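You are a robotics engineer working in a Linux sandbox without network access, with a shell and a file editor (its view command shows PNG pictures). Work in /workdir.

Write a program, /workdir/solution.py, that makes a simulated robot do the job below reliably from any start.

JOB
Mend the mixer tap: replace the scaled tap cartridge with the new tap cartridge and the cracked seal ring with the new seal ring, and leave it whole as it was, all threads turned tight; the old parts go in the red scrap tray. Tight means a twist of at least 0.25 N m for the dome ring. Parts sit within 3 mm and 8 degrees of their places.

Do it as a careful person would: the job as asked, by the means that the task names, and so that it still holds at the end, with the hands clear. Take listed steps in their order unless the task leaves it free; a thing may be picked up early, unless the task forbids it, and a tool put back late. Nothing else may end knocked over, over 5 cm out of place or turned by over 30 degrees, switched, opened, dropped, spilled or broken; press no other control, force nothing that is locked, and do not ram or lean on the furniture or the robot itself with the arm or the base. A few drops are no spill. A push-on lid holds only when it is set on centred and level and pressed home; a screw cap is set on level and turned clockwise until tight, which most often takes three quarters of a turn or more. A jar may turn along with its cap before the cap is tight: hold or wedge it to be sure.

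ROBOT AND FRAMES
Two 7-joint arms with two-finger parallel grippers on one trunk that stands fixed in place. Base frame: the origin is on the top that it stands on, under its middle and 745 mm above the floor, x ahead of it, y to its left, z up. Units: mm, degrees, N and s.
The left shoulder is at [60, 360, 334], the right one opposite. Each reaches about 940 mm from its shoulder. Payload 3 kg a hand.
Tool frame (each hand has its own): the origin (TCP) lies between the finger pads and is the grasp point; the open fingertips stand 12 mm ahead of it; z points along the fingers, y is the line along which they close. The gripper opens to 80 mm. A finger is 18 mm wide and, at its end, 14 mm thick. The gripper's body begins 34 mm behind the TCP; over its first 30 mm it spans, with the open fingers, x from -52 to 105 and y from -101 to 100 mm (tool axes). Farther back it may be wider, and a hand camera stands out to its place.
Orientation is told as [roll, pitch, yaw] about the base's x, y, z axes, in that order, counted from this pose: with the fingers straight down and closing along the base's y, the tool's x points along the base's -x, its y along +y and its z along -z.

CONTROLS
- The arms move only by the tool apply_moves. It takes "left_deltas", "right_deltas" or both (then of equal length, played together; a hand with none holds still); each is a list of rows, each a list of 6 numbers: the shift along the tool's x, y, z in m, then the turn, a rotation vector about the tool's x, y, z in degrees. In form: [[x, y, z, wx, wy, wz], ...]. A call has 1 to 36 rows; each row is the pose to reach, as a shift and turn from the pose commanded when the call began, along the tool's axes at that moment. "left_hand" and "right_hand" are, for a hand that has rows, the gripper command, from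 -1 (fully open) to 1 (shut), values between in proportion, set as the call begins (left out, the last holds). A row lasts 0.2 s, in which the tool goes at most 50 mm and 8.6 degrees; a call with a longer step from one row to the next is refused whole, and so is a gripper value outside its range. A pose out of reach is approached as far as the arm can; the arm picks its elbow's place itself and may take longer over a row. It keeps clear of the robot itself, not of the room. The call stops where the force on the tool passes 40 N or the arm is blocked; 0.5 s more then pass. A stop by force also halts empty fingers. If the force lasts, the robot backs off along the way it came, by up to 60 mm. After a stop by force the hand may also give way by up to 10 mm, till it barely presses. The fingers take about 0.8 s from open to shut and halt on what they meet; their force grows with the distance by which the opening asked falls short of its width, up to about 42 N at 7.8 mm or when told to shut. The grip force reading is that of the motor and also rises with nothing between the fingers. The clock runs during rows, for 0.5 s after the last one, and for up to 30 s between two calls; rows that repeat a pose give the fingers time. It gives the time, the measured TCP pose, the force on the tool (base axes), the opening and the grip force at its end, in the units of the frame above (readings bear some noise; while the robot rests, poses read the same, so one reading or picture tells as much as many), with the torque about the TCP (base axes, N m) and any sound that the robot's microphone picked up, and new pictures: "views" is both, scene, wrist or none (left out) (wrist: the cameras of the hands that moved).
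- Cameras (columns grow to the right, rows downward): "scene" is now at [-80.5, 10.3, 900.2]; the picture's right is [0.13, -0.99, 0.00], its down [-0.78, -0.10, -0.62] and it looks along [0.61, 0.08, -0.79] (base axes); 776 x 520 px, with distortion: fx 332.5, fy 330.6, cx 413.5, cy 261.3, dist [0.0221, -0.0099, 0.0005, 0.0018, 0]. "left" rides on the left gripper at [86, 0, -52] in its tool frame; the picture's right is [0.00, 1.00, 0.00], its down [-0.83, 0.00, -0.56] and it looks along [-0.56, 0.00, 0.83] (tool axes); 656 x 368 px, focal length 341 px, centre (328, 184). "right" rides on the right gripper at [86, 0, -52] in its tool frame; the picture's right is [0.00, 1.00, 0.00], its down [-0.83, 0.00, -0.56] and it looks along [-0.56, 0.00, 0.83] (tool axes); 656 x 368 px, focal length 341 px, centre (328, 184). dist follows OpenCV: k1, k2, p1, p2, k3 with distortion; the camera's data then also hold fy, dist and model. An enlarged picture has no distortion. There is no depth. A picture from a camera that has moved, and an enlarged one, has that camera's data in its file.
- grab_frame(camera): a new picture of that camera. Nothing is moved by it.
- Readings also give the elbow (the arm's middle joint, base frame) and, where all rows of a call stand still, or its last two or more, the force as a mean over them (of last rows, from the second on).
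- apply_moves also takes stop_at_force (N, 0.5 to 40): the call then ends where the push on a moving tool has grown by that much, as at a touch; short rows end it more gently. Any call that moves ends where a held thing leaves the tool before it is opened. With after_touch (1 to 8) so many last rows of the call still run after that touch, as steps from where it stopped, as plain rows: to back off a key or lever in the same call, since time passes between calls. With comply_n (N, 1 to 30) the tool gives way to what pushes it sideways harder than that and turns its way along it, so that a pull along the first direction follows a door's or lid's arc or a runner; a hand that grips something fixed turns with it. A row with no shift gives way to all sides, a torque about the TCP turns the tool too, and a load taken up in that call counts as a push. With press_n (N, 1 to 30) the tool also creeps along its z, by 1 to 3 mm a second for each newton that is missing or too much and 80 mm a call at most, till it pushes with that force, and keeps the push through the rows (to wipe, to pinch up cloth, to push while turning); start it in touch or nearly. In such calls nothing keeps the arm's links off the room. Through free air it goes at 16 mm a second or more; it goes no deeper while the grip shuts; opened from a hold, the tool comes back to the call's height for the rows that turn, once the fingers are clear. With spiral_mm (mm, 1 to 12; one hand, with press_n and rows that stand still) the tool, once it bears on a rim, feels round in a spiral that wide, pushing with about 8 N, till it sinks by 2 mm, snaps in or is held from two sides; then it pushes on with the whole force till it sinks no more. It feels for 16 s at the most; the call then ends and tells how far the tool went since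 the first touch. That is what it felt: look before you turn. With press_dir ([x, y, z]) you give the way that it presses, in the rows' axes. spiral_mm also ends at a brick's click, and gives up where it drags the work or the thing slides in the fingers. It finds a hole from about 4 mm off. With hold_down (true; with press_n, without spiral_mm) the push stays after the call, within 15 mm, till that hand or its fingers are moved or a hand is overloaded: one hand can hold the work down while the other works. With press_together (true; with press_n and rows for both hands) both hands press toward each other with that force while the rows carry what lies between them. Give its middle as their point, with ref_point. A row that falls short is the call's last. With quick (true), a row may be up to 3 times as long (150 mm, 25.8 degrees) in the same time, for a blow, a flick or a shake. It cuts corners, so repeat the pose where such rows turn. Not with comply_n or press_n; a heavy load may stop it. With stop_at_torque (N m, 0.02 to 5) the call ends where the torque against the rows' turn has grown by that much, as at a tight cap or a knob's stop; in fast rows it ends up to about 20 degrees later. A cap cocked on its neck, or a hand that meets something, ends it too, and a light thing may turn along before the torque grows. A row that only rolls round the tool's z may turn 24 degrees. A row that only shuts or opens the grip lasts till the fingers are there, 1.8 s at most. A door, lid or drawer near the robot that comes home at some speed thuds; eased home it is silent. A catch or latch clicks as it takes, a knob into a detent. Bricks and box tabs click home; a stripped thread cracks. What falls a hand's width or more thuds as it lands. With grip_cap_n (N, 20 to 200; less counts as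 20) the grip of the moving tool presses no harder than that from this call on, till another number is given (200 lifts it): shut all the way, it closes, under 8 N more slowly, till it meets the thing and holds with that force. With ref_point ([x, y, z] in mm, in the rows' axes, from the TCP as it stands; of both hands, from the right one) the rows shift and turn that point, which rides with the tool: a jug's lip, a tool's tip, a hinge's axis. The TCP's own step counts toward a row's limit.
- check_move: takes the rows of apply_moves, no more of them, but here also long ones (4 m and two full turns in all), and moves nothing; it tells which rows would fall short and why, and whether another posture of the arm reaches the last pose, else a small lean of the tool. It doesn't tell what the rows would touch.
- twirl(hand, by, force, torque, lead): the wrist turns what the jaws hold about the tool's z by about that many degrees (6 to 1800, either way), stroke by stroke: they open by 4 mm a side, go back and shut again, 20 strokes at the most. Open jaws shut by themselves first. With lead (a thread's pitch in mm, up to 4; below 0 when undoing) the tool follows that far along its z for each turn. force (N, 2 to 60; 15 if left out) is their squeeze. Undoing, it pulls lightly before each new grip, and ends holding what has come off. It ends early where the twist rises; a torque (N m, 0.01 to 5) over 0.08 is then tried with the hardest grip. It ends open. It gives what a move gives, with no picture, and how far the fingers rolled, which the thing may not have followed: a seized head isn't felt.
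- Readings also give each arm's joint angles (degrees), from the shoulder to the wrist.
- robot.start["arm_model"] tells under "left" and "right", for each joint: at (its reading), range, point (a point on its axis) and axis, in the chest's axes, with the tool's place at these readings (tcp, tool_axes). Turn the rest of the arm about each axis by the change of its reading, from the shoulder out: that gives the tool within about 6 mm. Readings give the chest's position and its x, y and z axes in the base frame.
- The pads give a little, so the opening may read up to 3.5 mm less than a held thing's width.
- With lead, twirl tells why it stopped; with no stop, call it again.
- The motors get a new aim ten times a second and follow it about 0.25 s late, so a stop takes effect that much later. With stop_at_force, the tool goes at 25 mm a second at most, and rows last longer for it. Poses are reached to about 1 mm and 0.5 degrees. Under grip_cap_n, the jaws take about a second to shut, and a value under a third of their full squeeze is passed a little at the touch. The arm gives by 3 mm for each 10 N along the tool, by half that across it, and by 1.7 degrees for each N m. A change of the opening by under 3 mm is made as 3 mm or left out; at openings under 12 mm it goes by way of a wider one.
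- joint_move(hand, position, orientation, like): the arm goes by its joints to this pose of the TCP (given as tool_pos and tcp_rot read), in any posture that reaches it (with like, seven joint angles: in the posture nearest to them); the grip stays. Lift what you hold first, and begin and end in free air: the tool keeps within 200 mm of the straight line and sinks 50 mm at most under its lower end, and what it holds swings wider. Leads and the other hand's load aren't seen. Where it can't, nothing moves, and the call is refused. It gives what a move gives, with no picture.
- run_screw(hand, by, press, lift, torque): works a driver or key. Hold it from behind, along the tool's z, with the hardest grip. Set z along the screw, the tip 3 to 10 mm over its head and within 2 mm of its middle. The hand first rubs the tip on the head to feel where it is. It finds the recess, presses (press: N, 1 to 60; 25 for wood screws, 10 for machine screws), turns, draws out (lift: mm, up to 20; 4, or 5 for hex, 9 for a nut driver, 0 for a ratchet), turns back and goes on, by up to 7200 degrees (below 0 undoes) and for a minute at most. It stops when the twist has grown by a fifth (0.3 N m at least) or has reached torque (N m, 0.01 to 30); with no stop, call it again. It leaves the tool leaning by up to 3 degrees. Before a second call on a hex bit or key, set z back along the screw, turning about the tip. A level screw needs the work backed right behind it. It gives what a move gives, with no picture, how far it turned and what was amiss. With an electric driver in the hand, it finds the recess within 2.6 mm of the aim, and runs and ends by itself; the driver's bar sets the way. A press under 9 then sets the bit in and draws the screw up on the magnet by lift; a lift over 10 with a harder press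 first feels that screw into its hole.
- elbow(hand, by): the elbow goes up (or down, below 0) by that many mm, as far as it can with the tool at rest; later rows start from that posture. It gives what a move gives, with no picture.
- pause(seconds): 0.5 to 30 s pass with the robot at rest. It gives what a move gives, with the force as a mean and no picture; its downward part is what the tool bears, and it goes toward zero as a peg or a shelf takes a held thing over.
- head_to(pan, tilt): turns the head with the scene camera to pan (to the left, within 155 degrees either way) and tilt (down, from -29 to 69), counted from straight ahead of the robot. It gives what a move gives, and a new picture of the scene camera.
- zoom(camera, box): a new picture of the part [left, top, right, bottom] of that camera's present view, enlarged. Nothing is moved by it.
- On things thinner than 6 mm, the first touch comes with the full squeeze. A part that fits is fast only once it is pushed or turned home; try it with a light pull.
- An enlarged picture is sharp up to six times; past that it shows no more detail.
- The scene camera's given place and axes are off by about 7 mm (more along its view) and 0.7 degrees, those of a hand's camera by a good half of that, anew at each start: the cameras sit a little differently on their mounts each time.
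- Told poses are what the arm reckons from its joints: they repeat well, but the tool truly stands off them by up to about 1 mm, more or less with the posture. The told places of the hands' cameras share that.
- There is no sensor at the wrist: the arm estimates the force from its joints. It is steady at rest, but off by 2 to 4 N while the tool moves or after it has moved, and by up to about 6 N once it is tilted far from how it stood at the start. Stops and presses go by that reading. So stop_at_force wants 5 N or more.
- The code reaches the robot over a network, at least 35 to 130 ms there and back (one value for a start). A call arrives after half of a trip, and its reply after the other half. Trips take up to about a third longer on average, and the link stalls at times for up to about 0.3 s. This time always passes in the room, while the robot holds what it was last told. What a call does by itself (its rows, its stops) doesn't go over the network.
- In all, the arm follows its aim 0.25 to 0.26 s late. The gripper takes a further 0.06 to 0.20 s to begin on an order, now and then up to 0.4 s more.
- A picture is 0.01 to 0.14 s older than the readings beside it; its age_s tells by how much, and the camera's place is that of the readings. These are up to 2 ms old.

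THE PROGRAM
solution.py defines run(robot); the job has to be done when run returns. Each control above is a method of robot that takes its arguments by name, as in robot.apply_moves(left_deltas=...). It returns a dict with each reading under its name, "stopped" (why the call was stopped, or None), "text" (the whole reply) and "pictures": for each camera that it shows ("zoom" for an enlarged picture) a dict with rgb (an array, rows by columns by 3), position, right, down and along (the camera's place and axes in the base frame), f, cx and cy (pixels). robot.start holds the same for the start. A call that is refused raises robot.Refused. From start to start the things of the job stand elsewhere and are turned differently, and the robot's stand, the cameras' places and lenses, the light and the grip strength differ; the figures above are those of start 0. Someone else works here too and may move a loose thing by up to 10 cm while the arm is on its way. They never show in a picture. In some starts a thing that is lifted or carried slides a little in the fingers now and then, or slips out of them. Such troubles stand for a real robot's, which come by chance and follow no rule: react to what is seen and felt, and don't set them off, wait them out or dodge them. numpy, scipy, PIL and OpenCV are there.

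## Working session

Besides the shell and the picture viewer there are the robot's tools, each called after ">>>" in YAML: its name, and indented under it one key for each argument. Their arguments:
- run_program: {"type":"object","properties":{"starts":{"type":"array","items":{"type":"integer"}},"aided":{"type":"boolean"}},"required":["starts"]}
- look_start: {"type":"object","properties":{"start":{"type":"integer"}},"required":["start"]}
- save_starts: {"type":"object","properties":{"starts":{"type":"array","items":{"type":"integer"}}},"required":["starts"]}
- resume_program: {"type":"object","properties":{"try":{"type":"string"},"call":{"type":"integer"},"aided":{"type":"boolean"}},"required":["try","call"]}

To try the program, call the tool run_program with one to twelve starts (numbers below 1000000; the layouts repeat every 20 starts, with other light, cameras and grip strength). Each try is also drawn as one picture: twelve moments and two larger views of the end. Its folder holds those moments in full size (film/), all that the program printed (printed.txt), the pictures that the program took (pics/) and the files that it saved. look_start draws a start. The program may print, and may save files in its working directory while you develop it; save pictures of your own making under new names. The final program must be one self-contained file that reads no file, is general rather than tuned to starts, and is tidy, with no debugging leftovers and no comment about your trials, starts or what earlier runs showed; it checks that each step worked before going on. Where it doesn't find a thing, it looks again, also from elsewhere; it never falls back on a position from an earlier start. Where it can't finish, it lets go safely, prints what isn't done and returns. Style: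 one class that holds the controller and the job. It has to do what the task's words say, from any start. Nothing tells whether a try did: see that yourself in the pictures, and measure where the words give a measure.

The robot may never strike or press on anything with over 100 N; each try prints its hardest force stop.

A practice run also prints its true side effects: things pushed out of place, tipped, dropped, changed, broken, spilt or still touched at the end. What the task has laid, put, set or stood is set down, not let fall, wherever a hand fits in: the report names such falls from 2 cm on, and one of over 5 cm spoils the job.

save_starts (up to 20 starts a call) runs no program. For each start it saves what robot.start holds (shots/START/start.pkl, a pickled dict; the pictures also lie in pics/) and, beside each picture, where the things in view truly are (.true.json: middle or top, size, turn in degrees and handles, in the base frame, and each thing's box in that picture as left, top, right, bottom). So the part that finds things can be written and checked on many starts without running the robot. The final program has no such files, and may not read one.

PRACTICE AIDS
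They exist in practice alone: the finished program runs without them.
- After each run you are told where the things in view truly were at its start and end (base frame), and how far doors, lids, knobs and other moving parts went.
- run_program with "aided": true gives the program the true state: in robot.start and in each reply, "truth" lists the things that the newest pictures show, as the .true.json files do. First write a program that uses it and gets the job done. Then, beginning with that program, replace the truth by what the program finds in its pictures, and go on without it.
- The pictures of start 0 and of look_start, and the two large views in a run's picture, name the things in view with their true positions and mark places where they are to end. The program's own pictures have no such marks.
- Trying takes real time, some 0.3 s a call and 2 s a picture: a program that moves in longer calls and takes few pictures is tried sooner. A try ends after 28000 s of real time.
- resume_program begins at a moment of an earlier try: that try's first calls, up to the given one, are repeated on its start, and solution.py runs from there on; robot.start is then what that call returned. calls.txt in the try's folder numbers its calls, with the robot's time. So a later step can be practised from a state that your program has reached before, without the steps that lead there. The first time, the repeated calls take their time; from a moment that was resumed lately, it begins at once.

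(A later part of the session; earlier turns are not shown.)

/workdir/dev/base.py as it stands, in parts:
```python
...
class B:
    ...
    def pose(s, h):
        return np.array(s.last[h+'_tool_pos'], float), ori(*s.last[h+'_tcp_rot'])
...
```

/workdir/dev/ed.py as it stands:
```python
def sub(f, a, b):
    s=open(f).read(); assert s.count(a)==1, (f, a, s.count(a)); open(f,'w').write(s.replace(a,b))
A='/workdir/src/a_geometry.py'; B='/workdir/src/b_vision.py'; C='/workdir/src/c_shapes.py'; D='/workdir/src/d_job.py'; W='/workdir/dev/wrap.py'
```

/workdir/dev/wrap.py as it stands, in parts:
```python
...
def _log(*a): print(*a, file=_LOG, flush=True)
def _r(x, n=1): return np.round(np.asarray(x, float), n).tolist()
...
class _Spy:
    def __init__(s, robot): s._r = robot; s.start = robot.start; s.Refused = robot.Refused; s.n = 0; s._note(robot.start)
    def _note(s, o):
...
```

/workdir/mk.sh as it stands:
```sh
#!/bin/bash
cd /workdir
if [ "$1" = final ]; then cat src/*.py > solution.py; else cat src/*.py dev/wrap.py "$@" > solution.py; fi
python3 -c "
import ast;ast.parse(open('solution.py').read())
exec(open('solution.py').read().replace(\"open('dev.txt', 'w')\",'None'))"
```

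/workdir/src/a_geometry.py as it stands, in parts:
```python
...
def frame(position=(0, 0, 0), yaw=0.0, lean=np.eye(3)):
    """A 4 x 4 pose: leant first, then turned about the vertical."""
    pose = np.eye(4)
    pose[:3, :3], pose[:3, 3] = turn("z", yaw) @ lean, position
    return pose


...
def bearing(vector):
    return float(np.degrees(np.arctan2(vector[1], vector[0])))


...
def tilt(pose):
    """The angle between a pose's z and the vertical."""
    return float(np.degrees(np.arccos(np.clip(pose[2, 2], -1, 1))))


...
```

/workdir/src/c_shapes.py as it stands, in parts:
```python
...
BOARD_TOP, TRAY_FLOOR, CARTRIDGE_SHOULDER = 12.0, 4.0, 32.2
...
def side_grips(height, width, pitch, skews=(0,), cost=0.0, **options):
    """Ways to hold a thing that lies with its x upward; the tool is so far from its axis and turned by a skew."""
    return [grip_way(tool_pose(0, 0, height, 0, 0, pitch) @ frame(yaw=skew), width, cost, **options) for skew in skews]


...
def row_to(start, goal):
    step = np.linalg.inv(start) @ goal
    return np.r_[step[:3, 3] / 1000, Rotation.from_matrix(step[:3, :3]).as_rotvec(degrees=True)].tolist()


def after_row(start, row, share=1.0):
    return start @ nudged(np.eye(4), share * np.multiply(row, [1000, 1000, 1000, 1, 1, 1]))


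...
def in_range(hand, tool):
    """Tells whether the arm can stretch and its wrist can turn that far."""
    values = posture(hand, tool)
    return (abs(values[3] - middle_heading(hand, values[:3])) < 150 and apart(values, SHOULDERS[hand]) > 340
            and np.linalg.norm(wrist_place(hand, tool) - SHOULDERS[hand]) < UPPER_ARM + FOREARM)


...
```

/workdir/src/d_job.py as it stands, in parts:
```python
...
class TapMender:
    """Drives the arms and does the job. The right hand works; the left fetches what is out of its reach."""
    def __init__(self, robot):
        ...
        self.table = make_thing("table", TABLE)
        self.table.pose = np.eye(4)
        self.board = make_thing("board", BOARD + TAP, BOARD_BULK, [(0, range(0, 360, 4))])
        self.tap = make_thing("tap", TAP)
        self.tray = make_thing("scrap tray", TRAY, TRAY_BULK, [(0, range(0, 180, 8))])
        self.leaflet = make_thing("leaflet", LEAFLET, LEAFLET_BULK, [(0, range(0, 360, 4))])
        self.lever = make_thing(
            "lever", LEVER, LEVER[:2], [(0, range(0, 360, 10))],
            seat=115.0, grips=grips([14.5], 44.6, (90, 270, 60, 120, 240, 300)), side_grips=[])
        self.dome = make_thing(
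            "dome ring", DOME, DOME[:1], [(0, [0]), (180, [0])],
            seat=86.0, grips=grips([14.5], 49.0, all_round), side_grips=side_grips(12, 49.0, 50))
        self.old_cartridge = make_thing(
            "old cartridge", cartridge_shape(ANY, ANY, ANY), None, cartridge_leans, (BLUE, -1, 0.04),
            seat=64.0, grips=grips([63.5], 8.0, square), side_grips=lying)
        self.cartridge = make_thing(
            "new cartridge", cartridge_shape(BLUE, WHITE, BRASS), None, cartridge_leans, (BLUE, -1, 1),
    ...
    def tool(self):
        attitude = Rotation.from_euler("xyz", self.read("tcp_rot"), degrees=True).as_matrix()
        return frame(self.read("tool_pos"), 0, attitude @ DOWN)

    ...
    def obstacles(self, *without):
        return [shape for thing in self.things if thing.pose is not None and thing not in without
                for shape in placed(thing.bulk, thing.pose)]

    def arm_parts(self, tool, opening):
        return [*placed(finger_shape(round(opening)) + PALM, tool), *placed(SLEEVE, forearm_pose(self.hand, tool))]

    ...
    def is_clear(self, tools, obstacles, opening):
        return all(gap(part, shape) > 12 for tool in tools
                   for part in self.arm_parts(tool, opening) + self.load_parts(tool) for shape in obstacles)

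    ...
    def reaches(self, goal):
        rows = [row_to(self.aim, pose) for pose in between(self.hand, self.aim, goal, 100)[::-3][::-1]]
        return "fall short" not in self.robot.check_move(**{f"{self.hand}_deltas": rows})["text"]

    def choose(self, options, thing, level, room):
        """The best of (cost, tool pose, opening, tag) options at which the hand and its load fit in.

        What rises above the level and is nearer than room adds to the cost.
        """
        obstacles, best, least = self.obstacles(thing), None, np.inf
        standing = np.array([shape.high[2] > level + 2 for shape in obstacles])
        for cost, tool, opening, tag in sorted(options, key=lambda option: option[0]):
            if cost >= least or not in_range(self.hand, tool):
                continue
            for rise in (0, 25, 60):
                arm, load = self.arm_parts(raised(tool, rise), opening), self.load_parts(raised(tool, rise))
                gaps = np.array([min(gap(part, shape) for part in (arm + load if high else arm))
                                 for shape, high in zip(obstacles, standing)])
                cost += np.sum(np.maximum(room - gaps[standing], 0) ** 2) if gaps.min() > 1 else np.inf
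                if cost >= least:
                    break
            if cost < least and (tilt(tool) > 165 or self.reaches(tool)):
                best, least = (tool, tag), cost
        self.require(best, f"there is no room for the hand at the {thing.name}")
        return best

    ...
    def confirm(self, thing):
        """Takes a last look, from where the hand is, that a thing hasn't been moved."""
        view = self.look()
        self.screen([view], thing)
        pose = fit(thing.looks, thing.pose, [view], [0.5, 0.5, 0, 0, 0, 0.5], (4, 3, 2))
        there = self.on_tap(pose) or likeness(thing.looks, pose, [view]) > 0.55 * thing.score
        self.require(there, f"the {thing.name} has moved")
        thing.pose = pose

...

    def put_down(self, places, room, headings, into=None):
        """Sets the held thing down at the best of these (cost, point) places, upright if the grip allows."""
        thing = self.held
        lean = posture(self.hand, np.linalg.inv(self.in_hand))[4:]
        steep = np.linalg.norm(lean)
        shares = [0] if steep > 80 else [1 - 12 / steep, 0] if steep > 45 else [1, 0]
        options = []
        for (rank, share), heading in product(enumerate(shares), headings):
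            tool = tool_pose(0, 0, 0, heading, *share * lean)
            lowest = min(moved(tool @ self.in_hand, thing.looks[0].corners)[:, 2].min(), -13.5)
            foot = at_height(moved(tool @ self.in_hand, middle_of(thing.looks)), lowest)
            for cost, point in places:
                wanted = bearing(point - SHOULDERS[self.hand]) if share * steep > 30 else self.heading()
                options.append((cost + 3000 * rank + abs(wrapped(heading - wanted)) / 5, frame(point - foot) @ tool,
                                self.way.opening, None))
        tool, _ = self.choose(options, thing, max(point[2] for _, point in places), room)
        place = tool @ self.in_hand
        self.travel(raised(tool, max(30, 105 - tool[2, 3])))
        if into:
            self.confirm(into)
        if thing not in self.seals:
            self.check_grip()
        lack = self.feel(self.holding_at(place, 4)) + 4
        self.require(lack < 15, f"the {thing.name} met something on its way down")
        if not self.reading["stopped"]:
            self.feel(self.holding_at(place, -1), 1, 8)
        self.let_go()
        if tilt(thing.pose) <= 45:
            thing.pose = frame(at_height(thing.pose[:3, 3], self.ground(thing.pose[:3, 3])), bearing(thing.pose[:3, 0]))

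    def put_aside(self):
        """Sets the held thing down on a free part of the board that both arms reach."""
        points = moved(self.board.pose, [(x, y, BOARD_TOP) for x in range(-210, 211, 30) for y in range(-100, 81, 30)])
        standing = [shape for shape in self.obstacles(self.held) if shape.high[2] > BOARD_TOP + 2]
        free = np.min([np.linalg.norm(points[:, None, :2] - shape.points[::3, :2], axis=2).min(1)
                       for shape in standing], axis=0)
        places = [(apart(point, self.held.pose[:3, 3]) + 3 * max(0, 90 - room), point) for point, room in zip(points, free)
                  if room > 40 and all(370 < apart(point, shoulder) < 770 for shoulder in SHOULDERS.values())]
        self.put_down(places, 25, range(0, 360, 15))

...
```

>>> run_program:
  starts: [9,10,13,14,15,16,17,18,19]
  aided: true

```text
start 9: the program ran to its end; ended at 505 s after 300 calls; force stops 1, the hardest at 41 N; side effects: none; picture: runs/044_start9/film.png
truly, at the start (base frame, mm): tap cartridge middle [428.0, 219.0, 46.0], turned 117.0 degrees; seal ring middle [506.0, 237.0, 23.0], turned 45.0 degrees; dome ring middle [396.0, 57.0, 98.0], turned 45.0 degrees; tap lever middle [419.0, 34.0, 131.0], turned 45.0 degrees; red scrap tray top [568.0, 125.0, 16.0], turned 45.0 degrees; scrap tray middle [568.0, 125.0, 25.0], turned 45.0 degrees; blue pyjama top middle [315.0, 618.0, 39.0], its own corners (two of the hem, then the upper outer ends) [[503.0, 601.0, 2.0], [298.0, 804.0, 2.0], [281.0, 682.0, 47.0], [375.0, 582.0, 47.0]], the middle of its top edge [385.0, 689.0, 47.0], 43% lying open; tap body middle [415.0, 38.0, 54.0], turned 45.0 degrees; mixer tap board middle [407.0, 46.0, 11.0], turned 45.0 degrees
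truly, at the end (base frame, mm): tap cartridge middle [397.0, 55.0, 98.0], turned 46.0 degrees; seal ring middle [395.0, 57.0, 99.0], turned 14.0 degrees; dome ring middle [395.0, 56.0, 98.0], turned 147.0 degrees; tap lever middle [419.0, 33.0, 131.0], turned 45.0 degrees; scaled tap cartridge middle [541.0, 95.0, 50.0], turned 45.0 degrees; cracked seal ring middle [594.0, 152.0, 19.0], turned 135.0 degrees; red scrap tray top [567.0, 125.0, 16.0], turned 45.0 degrees; blue pyjama top middle [315.0, 618.0, 39.0], its own corners (two of the hem, then the upper outer ends) [[503.0, 601.0, 2.0], [298.0, 804.0, 2.0], [281.0, 682.0, 47.0], [375.0, 582.0, 47.0]], the middle of its top edge [385.0, 689.0, 47.0], 43% lying open
Trouble in taking the dome ring off: the dome ring slipped out of the fingers
The tap is mended.

start 10: the program ran to its end; ended at 503 s after 308 calls; force stops 1, the hardest at 40 N; side effects: none; picture: runs/044_start10/film.png
truly, at the start (base frame, mm): tap cartridge middle [529.0, 267.0, 46.0], turned -34.0 degrees; seal ring middle [541.0, 202.0, 23.0], turned 45.0 degrees; dome ring middle [431.0, 21.0, 98.0], turned 45.0 degrees; tap lever middle [454.0, -2.0, 131.0], turned 45.0 degrees; red scrap tray top [585.0, 115.0, 16.0], turned -125.0 degrees; tap body middle [450.0, 2.0, 54.0], turned 45.0 degrees; mixer tap board middle [442.0, 11.0, 11.0], turned 45.0 degrees; scrap tray middle [585.0, 115.0, 25.0], turned -125.0 degrees; blue pyjama top middle [350.0, 582.0, 39.0], its own corners (two of the hem, then the upper outer ends) [[538.0, 566.0, 2.0], [334.0, 769.0, 2.0], [316.0, 647.0, 47.0], [410.0, 546.0, 47.0]], the middle of its top edge [420.0, 654.0, 47.0], 43% lying open
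truly, at the end (base frame, mm): tap cartridge middle [432.0, 21.0, 98.0], turned 45.0 degrees; seal ring middle [431.0, 22.0, 99.0], turned 60.0 degrees; dome ring middle [431.0, 22.0, 98.0], turned 159.0 degrees; tap lever middle [453.0, -2.0, 131.0], turned 44.0 degrees; scaled tap cartridge middle [564.0, 82.0, 50.0], turned 40.0 degrees; cracked seal ring middle [608.0, 148.0, 19.0], turned 145.0 degrees; red scrap tray top [585.0, 115.0, 16.0], turned -125.0 degrees; blue pyjama top middle [350.0, 582.0, 39.0], its own corners (two of the hem, then the upper outer ends) [[538.0, 566.0, 2.0], [334.0, 769.0, 2.0], [316.0, 647.0, 47.0], [410.0, 546.0, 47.0]], the middle of its top edge [420.0, 654.0, 47.0], 43% lying open
The tap is mended.

start 13: the program ran to its end; ended at 488 s after 300 calls; force stops 1, the hardest at 40 N; side effects: none; picture: runs/044_start13/film.png
truly, at the start (base frame, mm): tap cartridge middle [422.0, 104.0, 46.0], turned -122.0 degrees; seal ring middle [506.0, 166.0, 23.0], turned 45.0 degrees; dome ring middle [396.0, -14.0, 98.0], turned 45.0 degrees; tap lever middle [419.0, -37.0, 131.0], turned 45.0 degrees; red scrap tray top [557.0, 55.0, 16.0], turned -154.0 degrees; scrap tray middle [557.0, 55.0, 25.0], turned -154.0 degrees; tap body middle [415.0, -33.0, 54.0], turned 45.0 degrees; mixer tap leaflet middle [217.0, 170.0, 133.0], turned 45.0 degrees; mixer tap board middle [407.0, -25.0, 11.0], turned 45.0 degrees; blue pyjama top middle [315.0, 547.0, 39.0], its own corners (two of the hem, then the upper outer ends) [[503.0, 531.0, 2.0], [298.0, 734.0, 2.0], [281.0, 611.0, 47.0], [375.0, 511.0, 47.0]], the middle of its top edge [385.0, 619.0, 47.0], 43% lying open
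truly, at the end (base frame, mm): tap cartridge middle [396.0, -16.0, 98.0], turned 45.0 degrees; seal ring middle [395.0, -15.0, 99.0], turned 60.0 degrees; dome ring middle [395.0, -14.0, 98.0], turned 171.0 degrees; tap lever middle [418.0, -37.0, 131.0], turned 45.0 degrees; scaled tap cartridge middle [523.0, 36.0, 50.0], turned 41.0 degrees; cracked seal ring middle [592.0, 71.0, 19.0], turned 101.0 degrees; red scrap tray top [557.0, 55.0, 16.0], turned -154.0 degrees; blue pyjama top middle [315.0, 547.0, 39.0], its own corners (two of the hem, then the upper outer ends) [[503.0, 531.0, 2.0], [298.0, 734.0, 2.0], [281.0, 611.0, 47.0], [375.0, 511.0, 47.0]], the middle of its top edge [385.0, 619.0, 47.0], 43% lying open
The tap is mended.

start 14: the program ran to its end; ended at 511 s after 306 calls; force stops 1, the hardest at 40 N; side effects: none; picture: runs/044_start14/film.png
truly, at the start (base frame, mm): tap cartridge middle [472.0, 255.0, 46.0], turned 122.0 degrees; seal ring middle [541.0, 272.0, 23.0], turned 45.0 degrees; dome ring middle [431.0, 92.0, 98.0], turned 45.0 degrees; tap lever middle [454.0, 69.0, 131.0], turned 45.0 degrees; red scrap tray top [603.0, 161.0, 16.0], turned 45.0 degrees; tap body middle [450.0, 73.0, 54.0], turned 45.0 degrees; blue pyjama top middle [350.0, 653.0, 39.0], its own corners (two of the hem, then the upper outer ends) [[538.0, 637.0, 2.0], [334.0, 840.0, 2.0], [316.0, 718.0, 47.0], [410.0, 617.0, 47.0]], the middle of its top edge [420.0, 725.0, 47.0], 43% lying open; mixer tap leaflet middle [259.0, 243.0, 133.0], turned 44.0 degrees; mixer tap board middle [442.0, 81.0, 11.0], turned 45.0 degrees; scrap tray middle [603.0, 161.0, 25.0], turned 45.0 degrees
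truly, at the end (base frame, mm): tap cartridge middle [433.0, 90.0, 98.0], turned 45.0 degrees; seal ring middle [432.0, 91.0, 99.0], turned -4.0 degrees; dome ring middle [432.0, 92.0, 98.0], turned 150.0 degrees; tap lever middle [455.0, 68.0, 131.0], turned 44.0 degrees; scaled tap cartridge middle [577.0, 132.0, 50.0], turned 45.0 degrees; cracked seal ring middle [632.0, 187.0, 19.0], turned 135.0 degrees; red scrap tray top [604.0, 160.0, 16.0], turned 45.0 degrees; blue pyjama top middle [350.0, 653.0, 39.0], its own corners (two of the hem, then the upper outer ends) [[538.0, 637.0, 2.0], [334.0, 840.0, 2.0], [316.0, 718.0, 47.0], [410.0, 617.0, 47.0]], the middle of its top edge [420.0, 725.0, 47.0], 43% lying open
The tap is mended.

start 15: the program ran to its end; ended at 534 s after 319 calls; force stops 1, the hardest at 40 N; side effects: none; picture: runs/044_start15/film.png
truly, at the start (base frame, mm): tap cartridge middle [594.0, 139.0, 46.0], turned -47.0 degrees; seal ring middle [612.0, 202.0, 23.0], turned 45.0 degrees; dome ring middle [502.0, 21.0, 98.0], turned 45.0 degrees; tap lever middle [525.0, -2.0, 131.0], turned 45.0 degrees; red scrap tray top [674.0, 90.0, 16.0], turned 45.0 degrees; tap body middle [521.0, 2.0, 54.0], turned 45.0 degrees; blue pyjama top middle [421.0, 582.0, 39.0], its own corners (two of the hem, then the upper outer ends) [[609.0, 566.0, 2.0], [404.0, 769.0, 2.0], [387.0, 647.0, 47.0], [481.0, 546.0, 47.0]], the middle of its top edge [491.0, 654.0, 47.0], 43% lying open; mixer tap board middle [513.0, 11.0, 11.0], turned 45.0 degrees; mixer tap leaflet middle [276.0, 165.0, 133.0], turned 37.0 degrees; scrap tray middle [674.0, 90.0, 25.0], turned 45.0 degrees
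truly, at the end (base frame, mm): tap cartridge middle [503.0, 20.0, 98.0], turned 45.0 degrees; seal ring middle [502.0, 21.0, 99.0], turned 39.0 degrees; dome ring middle [502.0, 21.0, 98.0], turned 165.0 degrees; tap lever middle [526.0, -1.0, 131.0], turned 47.0 degrees; scaled tap cartridge middle [648.0, 61.0, 50.0], turned 46.0 degrees; cracked seal ring middle [701.0, 118.0, 19.0], turned 153.0 degrees; red scrap tray top [674.0, 90.0, 16.0], turned 45.0 degrees; blue pyjama top middle [421.0, 582.0, 39.0], its own corners (two of the hem, then the upper outer ends) [[609.0, 566.0, 2.0], [404.0, 769.0, 2.0], [387.0, 647.0, 47.0], [481.0, 546.0, 47.0]], the middle of its top edge [491.0, 654.0, 47.0], 43% lying open
The tap is mended.

start 16: the program ran to its end; ended at 538 s after 322 calls; force stops 0; side effects: none; picture: runs/044_start16/film.png
truly, at the start (base frame, mm): tap cartridge middle [434.0, 101.0, 46.0], turned -142.0 degrees; seal ring middle [612.0, 202.0, 23.0], turned 45.0 degrees; dome ring middle [502.0, 21.0, 98.0], turned 45.0 degrees; tap lever middle [525.0, -2.0, 131.0], turned 45.0 degrees; red scrap tray top [674.0, 90.0, 16.0], turned 45.0 degrees; tap body middle [521.0, 2.0, 54.0], turned 45.0 degrees; scrap tray middle [674.0, 90.0, 25.0], turned 45.0 degrees; mixer tap board middle [513.0, 11.0, 11.0], turned 45.0 degrees; mixer tap leaflet middle [287.0, 156.0, 133.0], turned 43.0 degrees; blue pyjama top middle [421.0, 582.0, 39.0], its own corners (two of the hem, then the upper outer ends) [[609.0, 566.0, 2.0], [404.0, 769.0, 2.0], [387.0, 647.0, 47.0], [481.0, 546.0, 47.0]], the middle of its top edge [491.0, 654.0, 47.0], 43% lying open
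truly, at the end (base frame, mm): tap cartridge middle [503.0, 20.0, 98.0], turned 45.0 degrees; seal ring middle [502.0, 21.0, 99.0], turned 29.0 degrees; dome ring middle [502.0, 21.0, 98.0], turned 166.0 degrees; tap lever middle [525.0, -2.0, 131.0], turned 46.0 degrees; scaled tap cartridge middle [648.0, 60.0, 50.0], turned 45.0 degrees; cracked seal ring middle [701.0, 116.0, 19.0], turned 153.0 degrees; red scrap tray top [674.0, 90.0, 16.0], turned 45.0 degrees; blue pyjama top middle [421.0, 582.0, 39.0], its own corners (two of the hem, then the upper outer ends) [[609.0, 566.0, 2.0], [404.0, 769.0, 2.0], [387.0, 647.0, 47.0], [481.0, 546.0, 47.0]], the middle of its top edge [491.0, 654.0, 47.0], 43% lying open
The tap is mended.

start 17: the program ran to its end; ended at 493 s after 307 calls; force stops 1, the hardest at 40 N; side effects: none; picture: runs/044_start17/film.png
truly, at the start (base frame, mm): tap cartridge middle [429.0, 159.0, 46.0], turned -75.0 degrees; seal ring middle [541.0, 202.0, 23.0], turned 45.0 degrees; dome ring middle [431.0, 21.0, 98.0], turned 45.0 degrees; tap lever middle [454.0, -2.0, 131.0], turned 45.0 degrees; red scrap tray top [561.0, 68.0, 16.0], turned -48.0 degrees; tap body middle [450.0, 2.0, 54.0], turned 45.0 degrees; mixer tap leaflet middle [258.0, 199.0, 133.0], turned 41.0 degrees; scrap tray middle [561.0, 68.0, 25.0], turned -48.0 degrees; mixer tap board middle [442.0, 11.0, 11.0], turned 45.0 degrees
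truly, at the end (base frame, mm): tap cartridge middle [431.0, 20.0, 98.0], turned 45.0 degrees; seal ring middle [429.0, 21.0, 99.0], turned 45.0 degrees; dome ring middle [430.0, 21.0, 98.0], turned 179.0 degrees; tap lever middle [453.0, -2.0, 131.0], turned 44.0 degrees; scaled tap cartridge middle [536.0, 96.0, 50.0], turned 42.0 degrees; cracked seal ring middle [587.0, 38.0, 19.0], turned 12.0 degrees; red scrap tray top [561.0, 68.0, 16.0], turned -48.0 degrees; blue pyjama top middle [350.0, 582.0, 39.0], its own corners (two of the hem, then the upper outer ends) [[538.0, 566.0, 2.0], [334.0, 769.0, 2.0], [316.0, 647.0, 47.0], [410.0, 546.0, 47.0]], the middle of its top edge [420.0, 654.0, 47.0], 43% lying open
The tap is mended.

start 18: the program ran to its end; ended at 499 s after 308 calls; force stops 1, the hardest at 40 N; side effects: none; picture: runs/044_start18/film.png
truly, at the start (base frame, mm): tap cartridge middle [431.0, 140.0, 46.0], turned 79.0 degrees; seal ring middle [541.0, 202.0, 23.0], turned 45.0 degrees; dome ring middle [431.0, 21.0, 98.0], turned 45.0 degrees; tap lever middle [454.0, -2.0, 131.0], turned 45.0 degrees; red scrap tray top [580.0, 65.0, 16.0], turned 151.0 degrees; scrap tray middle [580.0, 65.0, 25.0], turned 151.0 degrees; tap body middle [450.0, 2.0, 54.0], turned 45.0 degrees; mixer tap board middle [442.0, 11.0, 11.0], turned 45.0 degrees; mixer tap leaflet middle [231.0, 189.0, 133.0], turned 48.0 degrees
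truly, at the end (base frame, mm): tap cartridge middle [433.0, 19.0, 98.0], turned 44.0 degrees; seal ring middle [432.0, 21.0, 99.0], turned 45.0 degrees; dome ring middle [432.0, 21.0, 98.0], turned 158.0 degrees; tap lever middle [454.0, -3.0, 131.0], turned 43.0 degrees; scaled tap cartridge middle [548.0, 83.0, 50.0], turned 46.0 degrees; cracked seal ring middle [614.0, 45.0, 19.0], turned 31.0 degrees; red scrap tray top [580.0, 65.0, 16.0], turned 151.0 degrees; blue pyjama top middle [350.0, 582.0, 39.0], its own corners (two of the hem, then the upper outer ends) [[538.0, 566.0, 2.0], [334.0, 769.0, 2.0], [316.0, 647.0, 47.0], [410.0, 546.0, 47.0]], the middle of its top edge [420.0, 654.0, 47.0], 43% lying open
The tap is mended.

start 19: the program ran to its end; ended at 505 s after 310 calls; force stops 1, the hardest at 40 N; side effects: none; picture: runs/044_start19/film.png
truly, at the start (base frame, mm): tap cartridge middle [502.0, 156.0, 46.0], turned 30.0 degrees; seal ring middle [541.0, 202.0, 23.0], turned 45.0 degrees; dome ring middle [431.0, 21.0, 98.0], turned 45.0 degrees; tap lever middle [454.0, -2.0, 131.0], turned 45.0 degrees; red scrap tray top [603.0, 90.0, 16.0], turned 45.0 degrees; scrap tray middle [603.0, 90.0, 25.0], turned 45.0 degrees; tap body middle [450.0, 2.0, 54.0], turned 45.0 degrees; mixer tap board middle [442.0, 11.0, 11.0], turned 45.0 degrees
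truly, at the end (base frame, mm): tap cartridge middle [432.0, 20.0, 98.0], turned 44.0 degrees; seal ring middle [431.0, 21.0, 99.0], turned 15.0 degrees; dome ring middle [432.0, 21.0, 98.0], turned 179.0 degrees; tap lever middle [454.0, -2.0, 131.0], turned 44.0 degrees; scaled tap cartridge middle [576.0, 62.0, 50.0], turned 45.0 degrees; cracked seal ring middle [631.0, 117.0, 19.0], turned 166.0 degrees; red scrap tray top [604.0, 90.0, 16.0], turned 45.0 degrees; blue pyjama top middle [350.0, 582.0, 39.0], its own corners (two of the hem, then the upper outer ends) [[538.0, 566.0, 2.0], [334.0, 769.0, 2.0], [316.0, 647.0, 47.0], [410.0, 546.0, 47.0]], the middle of its top edge [420.0, 654.0, 47.0], 43% lying open
The tap is mended.
```

```bash
cd /workdir/dev; python3 - <<'E'
from ed import *
sub(W, "s.start = robot.start; s.Refused", "s.start = robot.start if 'scene' in robot.start.get('pictures', {}) else {**robot.start, 'pictures': {'scene': {'rgb': np.zeros((520, 776, 3))}}}; s.Refused")
E
cat > drop.py <<'E'

# ---- DEV: lets go of the load now and then in mid-carry, to exercise the recovery
import random
_DROPS = {}
_play = TapMender.play
def _p(self, rows, **options):
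    t = self.held
    key = t and (t.name, len(self.done))
    if t and not options and len(rows) > 7 and np.hypot(*rows[-1][:2]) > 0.02 and _DROPS.get(key, 0) < 1 and random.random() < _P.get(t.name, _P['*']):
        _DROPS[key] = _DROPS.get(key, 0) + 1
        k = random.randrange(1, len(rows) - 2); aim = self.aim
        _play(self, rows[:k])
        rest = [row_to(self.aim, after_row(aim, r)) for r in rows[k:k + 3]]
        _log(f"# DROP {t.name} at {_r(t.pose[:3, 3])}")
        self.held = None
        _play(self, rest, **{f"{self.hand}_hand": float(np.clip(1 - (self.way.widths[1] + 8) / 40, -1, 1))})
        t.pose = self.tool() @ self.in_hand
        raise RuntimeError(f"DROP {t.name}")
    return _play(self, rows, **options)
TapMender.play = _p
_P = {'*': 0.8}
E
cd ..; ./mk.sh
```

```text
(no output)
```

>>> resume_program:
  try: "043_start10"
  call: 162
  aided: true

```text
start 10: the program ran to its end; ended at 1373 s after 632 calls; force stops 0; side effects: none; picture: runs/045_start10/film.png
truly, at the start (base frame, mm): tap cartridge middle [529.0, 267.0, 46.0], turned -34.0 degrees; seal ring middle [541.0, 202.0, 23.0], turned 45.0 degrees; dome ring middle [431.0, 21.0, 98.0], turned 45.0 degrees; tap lever middle [454.0, -2.0, 131.0], turned 45.0 degrees; red scrap tray top [585.0, 115.0, 16.0], turned -125.0 degrees; tap body middle [450.0, 2.0, 54.0], turned 45.0 degrees; mixer tap board middle [442.0, 11.0, 11.0], turned 45.0 degrees; scrap tray middle [585.0, 115.0, 25.0], turned -125.0 degrees; blue pyjama top middle [350.0, 582.0, 39.0], its own corners (two of the hem, then the upper outer ends) [[538.0, 566.0, 2.0], [334.0, 769.0, 2.0], [316.0, 647.0, 47.0], [410.0, 546.0, 47.0]], the middle of its top edge [420.0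, 654.0, 47.0], 43% lying open
truly, at the end (base frame, mm): tap cartridge middle [462.0, 188.0, 29.0], turned -106.0 degrees; seal ring middle [541.0, 202.0, 23.0], turned 45.0 degrees; dome ring middle [290.0, -6.0, 24.0], turned 105.0 degrees; tap lever middle [341.0, -122.0, 28.0], turned 14.0 degrees; scaled tap cartridge middle [564.0, 82.0, 50.0], turned 40.0 degrees; cracked seal ring middle [607.0, 147.0, 19.0], turned 154.0 degrees; red scrap tray top [585.0, 115.0, 16.0], turned -125.0 degrees; blue pyjama top middle [350.0, 582.0, 39.0], its own corners (two of the hem, then the upper outer ends) [[538.0, 566.0, 2.0], [334.0, 769.0, 2.0], [316.0, 647.0, 47.0], [410.0, 546.0, 47.0]], the middle of its top edge [420.0, 654.0, 47.0], 43% lying open
Trouble in scrapping the old seal ring: the old seal ring has moved
Trouble in fitting the new cartridge: the new cartridge won't stand upright
Trouble in fitting the new cartridge: the new cartridge won't stand upright
Trouble in fitting the new cartridge: the new cartridge won't stand upright
Trouble in fitting the new cartridge: the new cartridge won't stand upright
Trouble in fitting the new cartridge: the new cartridge won't stand upright
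Trouble in fitting the new cartridge: the new cartridge won't stand upright
Not done: fitting the new cartridge, fitting the new seal ring, fitting the dome ring, fitting the lever
```

```bash
cd /workdir; grep -v '^    ' runs/045_start10/dev.txt | grep -v 'refit_tap\|tray:' | awk '/# scrap old seal/{f=1} f' | cut -c1-190 | head -42
```

```text
# scrap old seal ring (call 65 t383.3)
  spot [0.9s] old seal ring: p [607.2, 147.0, 17.3] yaw -0.2 tilt 0.0 | err [-0.8, -0.0, 1.3] true yaw 145.0 tilt 0 like [0.72, 0.74] tint -0.09
  spot [0.1s] old seal ring: p [607.7, 147.5, 17.2] yaw -0.2 tilt 0.0 | err [-0.3, 0.5, 1.2] true yaw 145.0 tilt 0 like [0.67, 0.76] tint -0.09
# pick_up old seal ring (call 77 t397.9)
  choose [0.2s] [607.7, 147.5, 28.9, 224.8, 0.0, 0.0]
  !! confirm: the old seal ring has moved
  !! pick_up: the old seal ring has moved
  !! scrap: the old seal ring has moved
# free_hand (call 80 t403.2)
# scrap old seal ring (call 81 t406.3)
  spot [0.1s] old seal ring: p [607.6, 147.7, 16.6] yaw -0.2 tilt 0.0 | err [-0.4, 0.7, 0.6] true yaw 145.0 tilt 0 like [0.64, 0.76] tint -0.08
# pick_up old seal ring (call 90 t418.0)
  choose [0.2s] [607.6, 147.7, 28.3, 224.8, 0.0, 0.0]
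  confirm [0.0s] old seal ring p [607.6, 147.8, 16.6] yaw -0.2 tilt 0.0 | err [-0.4, 0.8, 0.6] true yaw 145.0 tilt 0 like 0.54
# put_down scrap tray (call 97 t432.4)
  choose [0.2s] [607.1, 147.1, 29.6, 235.3, 0.0, 0.0]
  confirm [0.0s] scrap tray p [585.0, 115.7, 12.1] yaw 55.3 tilt 0.0 | err [0.0, 0.7, -0.4] true yaw -125.0 tilt 0 like 0.62
  spot [0.1s] old seal ring: p [607.0, 148.0, 16.2] yaw 10.4 tilt 0.0 | err [-0.0, 1.0, 0.2] true yaw 154.0 tilt 0 like [0.74, 0.71] tint -0.08
# refit new cartridge (call 107 t449.1)
# fit_cartridge (call 107 t449.1)
  calibrate [1.4s] p [430.2, 22.0, 0.0] yaw 45.2 tilt 0.0 | err [0.1, 0.2, -0.0] true yaw 45.0 tilt 0 like 0.17 mount [-1.9, 0.4, 3.2]
  spot [1.1s] new cartridge: p [501.0, 298.1, 17.9] yaw -160.8 tilt 90.1 | err [0.5, 0.7, 0.1] true yaw -161.0 tilt 90 like [0.56, 0.55, 0.56] tint 0.09
# pick_up new cartridge (call 134 t501.1)
  choose [0.0s] [489.7, 330.1, 17.8, -160.6, 0.1, -18.0]
  confirm [0.0s] new cartridge p [501.2, 297.8, 17.9] yaw -160.9 tilt 90.1 | err [0.7, 0.5, 0.1] true yaw -161.0 tilt 90 like 0.47
# put_down (call 142 t512.3)
  choose [0.3s] [463.4, 180.8, 29.0, -195.0, 0.0, 0.0]
  check_grip [0.2s] new cartridge: True diff [-0.1, 0.0, 0.0] rot [-0.1, 0.0, 0.1] like 0.38 p [453.0, 147.9, 105.2] yaw 164.7 tilt 90.1 | err [1.0, -0.1, 0.0] true yaw 165.0 tilt 90
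  spot [1.1s] new cartridge: p [453.5, 148.2, 30.0] yaw 165.1 tilt 90.0 | err [-0.7, 0.3, 0.9] true yaw 165.0 tilt 90 like [0.73, 0.67, 0.6] tint 0.13
# pick_up new cartridge (call 155 t540.6)
  choose [0.0s] [457.6, 163.6, 30.0, 75.1, 0.0, -0.0]
  confirm [0.0s] new cartridge p [453.5, 148.2, 30.0] yaw 165.1 tilt 90.0 | err [-0.8, 0.3, 0.9] true yaw 165.0 tilt 90 like 0.61
# put_down (call 162 t554.4)
  choose [0.3s] [479.5, 184.9, 28.8, 165.0, 0.0, 0.0]
  check_grip [0.2s] new cartridge: True diff [-1.6, -0.1, 0.9] rot [-0.0, -0.2, 0.2] like 0.50 p [493.7, 181.7, 103.7] yaw -105.1 tilt 89.8 | err [-2.3, 0.7, -0.3] true yaw -105.0 tilt 90
  spot [1.1s] new cartridge: p [496.8, 180.6, 29.9] yaw -105.0 tilt 90.0 | err [-0.3, 0.5, 0.8] true yaw -105.0 tilt 90 like [0.63, 0.73, 0.71] tint 0.14
# pick_up new cartridge (call 174 t575.8)
  choose [0.0s] [481.4, 184.8, 29.9, 165.0, 0.0, 0.0]
  confirm [0.0s] new cartridge p [496.9, 180.9, 29.9] yaw -105.1 tilt 90.0 | err [-0.2, 0.8, 0.8] true yaw -105.0 tilt 90 like 0.62
# put_down (call 182 t591.2)
  choose [0.3s] [479.4, 185.0, 28.9, 165.0, 0.0, 0.0]
  check_grip [0.2s] new cartridge: True diff [-2.4, -0.1, 1.5] rot [-0.0, 0.0, 0.2] like 0.48 p [493.1, 182.2, 103.8] yaw -105.5 tilt 90.2 | err [-2.0, 1.2, -0.4] true yaw -106.0 tilt 90
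```

```bash
cd /workdir/dev; python3 - <<'E'
from ed import *
sub(D, "def choose(self, options, thing, level, room):", "def choose(self, options, thing, level, room, suits=lambda tool: True):")
sub(D, "if cost < least and (tilt(tool) > 165 or self.reaches(tool)):", "if cost < least and suits(tool) and (tilt(tool) > 165 or self.reaches(tool)):")
sub(D, '''        tool, _ = self.choose(options, thing, max(point[2] for _, point in places), room)
''', '''        tool, _ = self.choose(options, thing, max(point[2] for _, point in places), room,
                              lambda tool: into or self.can_be_righted(thing, tool @ self.in_hand))
''')
sub(D, '''    def put_down(self''', '''    def can_be_righted(self, thing, pose):
        """Tells whether a thing in this pose either stands or leaves room for the grip that sets it upright."""
        way = thing.side_grips[0]
        tool = pose @ frame(yaw=bearing(pose[2, :2])) @ way.pose
        return tilt(pose) <= 45 or in_range("right", tool) and self.is_clear([tool], self.standing(), way.opening)

    def put_down(self''')
sub(D, '''        standing = [shape for shape in self.obstacles(self.held) if shape.high[2] > BOARD_TOP + 2]
''', '')
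sub(D, "for shape in standing], axis=0)", "for shape in self.standing()], axis=0)")
sub(D, '''    def arm_parts(self''', '''    def standing(self):
        """The obstacles that rise above the board."""
        return [shape for shape in self.obstacles(self.held) if shape.high[2] > BOARD_TOP + 2]

    def arm_parts(self''')
sub(D, "[0.5, 0.5, 0, 0, 0, 0.5], (4, 3, 2))", "[0.5, 0.5, 0, 0, 0, 0.5], (6, 4, 3, 2))")
sub(D, "side_grips=[])", "side_grips=side_grips(11, 44.6, 50))")
E
cd ..; ./mk.sh dev/drop.py
```

```text
(no output)
```

>>> run_program:
  starts: [20,21,22,23,24,25]
  aided: true

```text
start 20: the program ran to its end; ended at 882 s after 518 calls; force stops 0; side effects: none; picture: runs/046_start20/film.png
truly, at the start (base frame, mm): tap cartridge middle [479.0, 140.0, 46.0], turned -72.0 degrees; seal ring middle [612.0, 202.0, 23.0], turned 45.0 degrees; dome ring middle [502.0, 21.0, 98.0], turned 45.0 degrees; tap lever middle [525.0, -2.0, 131.0], turned 45.0 degrees; red scrap tray top [674.0, 90.0, 16.0], turned 45.0 degrees; tap body middle [521.0, 2.0, 54.0], turned 45.0 degrees; mixer tap board middle [513.0, 11.0, 11.0], turned 45.0 degrees; mixer tap leaflet middle [270.0, 176.0, 133.0], turned 44.0 degrees; scrap tray middle [674.0, 90.0, 25.0], turned 45.0 degrees
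truly, at the end (base frame, mm): tap cartridge middle [503.0, 21.0, 98.0], turned 45.0 degrees; seal ring middle [501.0, 22.0, 99.0], turned 30.0 degrees; dome ring middle [405.0, -18.0, 24.0], turned 127.0 degrees; tap lever middle [353.0, -170.0, 24.0], turned -141.0 degrees; scaled tap cartridge middle [648.0, 61.0, 50.0], turned 44.0 degrees; cracked seal ring middle [679.0, 89.0, 19.0], turned -164.0 degrees; red scrap tray top [674.0, 90.0, 16.0], turned 45.0 degrees; blue pyjama top middle [421.0, 582.0, 39.0], its own corners (two of the hem, then the upper outer ends) [[609.0, 566.0, 2.0], [404.0, 769.0, 2.0], [387.0, 647.0, 47.0], [481.0, 546.0, 47.0]], the middle of its top edge [491.0, 654.0, 47.0], 43% lying open
Trouble in taking the lever off: DROP lever
Trouble in taking the dome ring off: DROP dome ring
Trouble in scrapping the old cartridge: DROP old cartridge
Trouble in scrapping the old seal ring: DROP old seal ring
Trouble in scrapping the old seal ring: there is no room for the hand at the old seal ring
Trouble in scrapping the old seal ring: there is no room for the hand at the old seal ring
Trouble in scrapping the old seal ring: there is no room for the hand at the old seal ring
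Trouble in fitting the new cartridge: DROP new cartridge
Trouble in fitting the new cartridge: the new cartridge won't stand upright
Trouble in fitting the new seal ring: DROP new seal ring
Trouble in fitting the dome ring: there is no room for the hand at the dome ring
Trouble in fitting the dome ring: there is no room for the hand at the dome ring
Trouble in fitting the dome ring: there is no room for the hand at the dome ring
Trouble in fitting the dome ring: there is no room for the hand at the dome ring
Trouble in fitting the dome ring: there is no room for the hand at the dome ring
Trouble in fitting the dome ring: there is no room for the hand at the dome ring
Not done: fitting the dome ring, fitting the lever

start 21: the program ran to its end; ended at 315 s after 174 calls; force stops 0; side effects: none; picture: runs/046_start21/film.png
truly, at the start (base frame, mm): tap cartridge middle [568.0, 112.0, 46.0], turned -11.0 degrees; seal ring middle [612.0, 202.0, 23.0], turned 45.0 degrees; dome ring middle [502.0, 21.0, 98.0], turned 45.0 degrees; tap lever middle [525.0, -2.0, 131.0], turned 45.0 degrees; red scrap tray top [674.0, 90.0, 16.0], turned 45.0 degrees; blue pyjama top middle [421.0, 582.0, 39.0], its own corners (two of the hem, then the upper outer ends) [[609.0, 566.0, 2.0], [404.0, 769.0, 2.0], [387.0, 647.0, 47.0], [481.0, 546.0, 47.0]], the middle of its top edge [491.0, 654.0, 47.0], 43% lying open; tap body middle [521.0, 2.0, 54.0], turned 45.0 degrees; mixer tap leaflet middle [263.0, 151.0, 133.0], turned 54.0 degrees; scrap tray middle [674.0, 90.0, 25.0], turned 45.0 degrees; mixer tap board middle [513.0, 11.0, 11.0], turned 45.0 degrees
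truly, at the end (base frame, mm): tap cartridge middle [568.0, 112.0, 46.0], turned -11.0 degrees; seal ring middle [612.0, 202.0, 23.0], turned 45.0 degrees; dome ring middle [503.0, 19.0, 107.0], turned -87.0 degrees; tap lever middle [365.0, -167.0, 23.0], turned 172.0 degrees; scaled tap cartridge middle [504.0, 19.0, 98.0], turned 43.0 degrees; cracked seal ring middle [503.0, 21.0, 99.0], turned 49.0 degrees; red scrap tray top [674.0, 90.0, 16.0], turned 45.0 degrees; blue pyjama top middle [421.0, 582.0, 39.0], its own corners (two of the hem, then the upper outer ends) [[609.0, 566.0, 2.0], [404.0, 769.0, 2.0], [387.0, 647.0, 47.0], [481.0, 546.0, 47.0]], the middle of its top edge [491.0, 654.0, 47.0], 43% lying open
Trouble in taking the lever off: DROP lever
Trouble in taking the dome ring off: DROP dome ring
Trouble in scrapping the old cartridge: there is no room for the hand at the old cartridge
Trouble in scrapping the old cartridge: there is no room for the hand at the old cartridge
Trouble in scrapping the old cartridge: there is no room for the hand at the old cartridge
Trouble in scrapping the old cartridge: there is no room for the hand at the old cartridge
Trouble in scrapping the old cartridge: there is no room for the hand at the old cartridge
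Trouble in scrapping the old cartridge: there is no room for the hand at the old cartridge
Not done: scrapping the old cartridge, scrapping the old seal ring, fitting the new cartridge, fitting the new seal ring, fitting the dome ring, fitting the lever

start 22: the program ran to its end; ended at 410 s after 250 calls; force stops 0; side effects: none; picture: runs/046_start22/film.png
truly, at the start (base frame, mm): tap cartridge middle [508.0, 147.0, 46.0], turned 19.0 degrees; seal ring middle [541.0, 202.0, 23.0], turned 45.0 degrees; dome ring middle [431.0, 21.0, 98.0], turned 45.0 degrees; tap lever middle [454.0, -2.0, 131.0], turned 45.0 degrees; red scrap tray top [603.0, 90.0, 16.0], turned 45.0 degrees; scrap tray middle [603.0, 90.0, 25.0], turned 45.0 degrees; mixer tap leaflet middle [248.0, 187.0, 133.0], turned 43.0 degrees; tap body middle [450.0, 2.0, 54.0], turned 45.0 degrees; mixer tap board middle [442.0, 11.0, 11.0], turned 45.0 degrees
truly, at the end (base frame, mm): tap cartridge middle [447.0, 148.0, 46.0], turned 12.0 degrees; seal ring middle [541.0, 201.0, 23.0], turned 45.0 degrees; dome ring middle [190.0, -38.0, 17.0], turned -163.0 degrees; tap lever middle [341.0, -123.0, 28.0], turned 15.0 degrees; scaled tap cartridge middle [583.0, 69.0, 50.0], turned 62.0 degrees; cracked seal ring middle [582.0, 70.0, 51.0], turned 62.0 degrees; red scrap tray top [603.0, 90.0, 16.0], turned 45.0 degrees; blue pyjama top middle [350.0, 582.0, 39.0], its own corners (two of the hem, then the upper outer ends) [[538.0, 566.0, 2.0], [334.0, 769.0, 2.0], [316.0, 647.0, 47.0], [410.0, 546.0, 47.0]], the middle of its top edge [420.0, 654.0, 47.0], 43% lying open
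Trouble in taking the dome ring off: DROP dome ring
Trouble in scrapping the old cartridge: DROP old cartridge
Trouble in scrapping the old seal ring: DROP old seal ring
Trouble in scrapping the old seal ring: the old seal ring is not to be seen
Trouble in scrapping the old seal ring: the old seal ring is not to be seen
Trouble in scrapping the old seal ring: the arm fell short
Trouble in scrapping the old seal ring: the arm fell short
Trouble in scrapping the old seal ring: the arm fell short
Trouble in taking the hand clear: the arm fell short
Not done: scrapping the old seal ring, fitting the new cartridge, fitting the new seal ring, fitting the dome ring, fitting the lever

start 23: the program ran to its end; ended at 875 s after 516 calls; force stops 0; side effects: none; picture: runs/046_start23/film.png
truly, at the start (base frame, mm): tap cartridge middle [547.0, 214.0, 46.0], turned -131.0 degrees; seal ring middle [612.0, 202.0, 23.0], turned 45.0 degrees; dome ring middle [502.0, 21.0, 98.0], turned 45.0 degrees; tap lever middle [525.0, -2.0, 131.0], turned 45.0 degrees; red scrap tray top [672.0, 130.0, 16.0], turned -129.0 degrees; tap body middle [521.0, 2.0, 54.0], turned 45.0 degrees; scrap tray middle [672.0, 130.0, 25.0], turned -129.0 degrees; mixer tap board middle [513.0, 11.0, 11.0], turned 45.0 degrees; mixer tap leaflet middle [260.0, 151.0, 133.0], turned 49.0 degrees
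truly, at the end (base frame, mm): tap cartridge middle [503.0, 19.0, 98.0], turned 45.0 degrees; seal ring middle [502.0, 20.0, 99.0], turned -57.0 degrees; dome ring middle [501.0, 20.0, 98.0], turned -63.0 degrees; tap lever middle [461.0, -71.0, 28.0], turned 30.0 degrees; scaled tap cartridge middle [647.0, 99.0, 50.0], turned 51.0 degrees; cracked seal ring middle [695.0, 160.0, 19.0], turned -39.0 degrees; red scrap tray top [672.0, 129.0, 16.0], turned -130.0 degrees; blue pyjama top middle [421.0, 582.0, 39.0], its own corners (two of the hem, then the upper outer ends) [[609.0, 566.0, 2.0], [404.0, 769.0, 2.0], [387.0, 647.0, 47.0], [481.0, 546.0, 47.0]], the middle of its top edge [491.0, 654.0, 47.0], 43% lying open
Trouble in taking the lever off: DROP lever
Trouble in scrapping the old cartridge: DROP old cartridge
Trouble in scrapping the old seal ring: DROP old seal ring
Trouble in fitting the new cartridge: DROP new cartridge
Trouble in fitting the new seal ring: DROP new seal ring
Trouble in fitting the dome ring: the dome ring has moved
Trouble in fitting the dome ring: the dome ring has moved
Trouble in fitting the dome ring: DROP dome ring
Trouble in fitting the lever: there is no room for the hand at the lever
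Trouble in fitting the lever: there is no room for the hand at the lever
Trouble in fitting the lever: there is no room for the hand at the lever
Trouble in fitting the lever: there is no room for the hand at the lever
Trouble in fitting the lever: there is no room for the hand at the lever
Trouble in fitting the lever: there is no room for the hand at the lever
Not done: fitting the lever

start 24: the program ran to its end; ended at 255 s after 125 calls; force stops 0; side effects: none; picture: runs/046_start24/film.png
truly, at the start (base frame, mm): tap cartridge middle [484.0, 123.0, 46.0], turned 74.0 degrees; seal ring middle [541.0, 202.0, 23.0], turned 45.0 degrees; dome ring middle [431.0, 21.0, 98.0], turned 45.0 degrees; tap lever middle [454.0, -2.0, 131.0], turned 45.0 degrees; red scrap tray top [603.0, 90.0, 16.0], turned 45.0 degrees; tap body middle [450.0, 2.0, 54.0], turned 45.0 degrees; blue pyjama top middle [350.0, 582.0, 39.0], its own corners (two of the hem, then the upper outer ends) [[538.0, 566.0, 2.0], [334.0, 769.0, 2.0], [316.0, 647.0, 47.0], [410.0, 546.0, 47.0]], the middle of its top edge [420.0, 654.0, 47.0], 43% lying open; mixer tap board middle [442.0, 11.0, 11.0], turned 45.0 degrees
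truly, at the end (base frame, mm): tap cartridge middle [484.0, 123.0, 46.0], turned 74.0 degrees; seal ring middle [541.0, 202.0, 23.0], turned 45.0 degrees; dome ring middle [431.0, 21.0, 98.0], turned 45.0 degrees; tap lever middle [455.0, -3.0, 132.0], turned 45.0 degrees; red scrap tray top [603.0, 90.0, 16.0], turned 45.0 degrees; blue pyjama top middle [350.0, 582.0, 39.0], its own corners (two of the hem, then the upper outer ends) [[538.0, 566.0, 2.0], [334.0, 769.0, 2.0], [316.0, 647.0, 47.0], [410.0, 546.0, 47.0]], the middle of its top edge [420.0, 654.0, 47.0], 43% lying open
truly, parts that move: iron heat dial turns from 0 (shut) to 270 (open) degrees: 0 at the start, 0 to 0 on the way, 0 at the end
Trouble in taking the lever off: DROP lever
Trouble in scrapping the old cartridge: the arm fell short
Trouble in scrapping the old cartridge: the arm fell short
Trouble in scrapping the old cartridge: the arm fell short
Trouble in scrapping the old cartridge: the arm fell short
Trouble in scrapping the old cartridge: the arm fell short
Trouble in scrapping the old cartridge: the arm fell short
Trouble in taking the hand clear: the arm fell short
Not done: scrapping the old cartridge, scrapping the old seal ring, fitting the new cartridge, fitting the new seal ring, fitting the dome ring, fitting the lever

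start 25: the program ran to its end; ended at 698 s after 404 calls; force stops 0; side effects: none; picture: runs/046_start25/film.png
truly, at the start (base frame, mm): tap cartridge middle [454.0, 109.0, 46.0], turned 180.0 degrees; seal ring middle [612.0, 202.0, 23.0], turned 45.0 degrees; dome ring middle [502.0, 21.0, 98.0], turned 45.0 degrees; tap lever middle [525.0, -2.0, 131.0], turned 45.0 degrees; red scrap tray top [674.0, 90.0, 16.0], turned 45.0 degrees; tap body middle [521.0, 2.0, 54.0], turned 45.0 degrees; mixer tap board middle [513.0, 11.0, 11.0], turned 45.0 degrees; scrap tray middle [674.0, 90.0, 25.0], turned 45.0 degrees
truly, at the end (base frame, mm): tap cartridge middle [504.0, 20.0, 98.0], turned 45.0 degrees; seal ring middle [502.0, 22.0, 99.0], turned 28.0 degrees; dome ring middle [373.0, -58.0, 24.0], turned -161.0 degrees; tap lever middle [440.0, -112.0, 28.0], turned 22.0 degrees; scaled tap cartridge middle [646.0, 63.0, 50.0], turned 62.0 degrees; cracked seal ring middle [698.0, 119.0, 19.0], turned 174.0 degrees; red scrap tray top [671.0, 92.0, 16.0], turned 47.0 degrees; blue pyjama top middle [421.0, 582.0, 39.0], its own corners (two of the hem, then the upper outer ends) [[609.0, 566.0, 2.0], [404.0, 769.0, 2.0], [387.0, 647.0, 47.0], [481.0, 546.0, 47.0]], the middle of its top edge [491.0, 654.0, 47.0], 43% lying open
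Trouble in taking the lever off: DROP lever
Trouble in scrapping the old cartridge: DROP old cartridge
Trouble in scrapping the old seal ring: DROP old seal ring
Trouble in scrapping the old seal ring: the scrap tray has moved
Trouble in fitting the new seal ring: DROP new seal ring
Trouble in fitting the dome ring: DROP dome ring
Trouble in fitting the dome ring: there is no room for the hand at the dome ring
Trouble in fitting the dome ring: there is no room for the hand at the dome ring
Trouble in fitting the dome ring: there is no room for the hand at the dome ring
Trouble in fitting the dome ring: there is no room for the hand at the dome ring
Trouble in fitting the dome ring: there is no room for the hand at the dome ring
Not done: fitting the dome ring, fitting the lever
```

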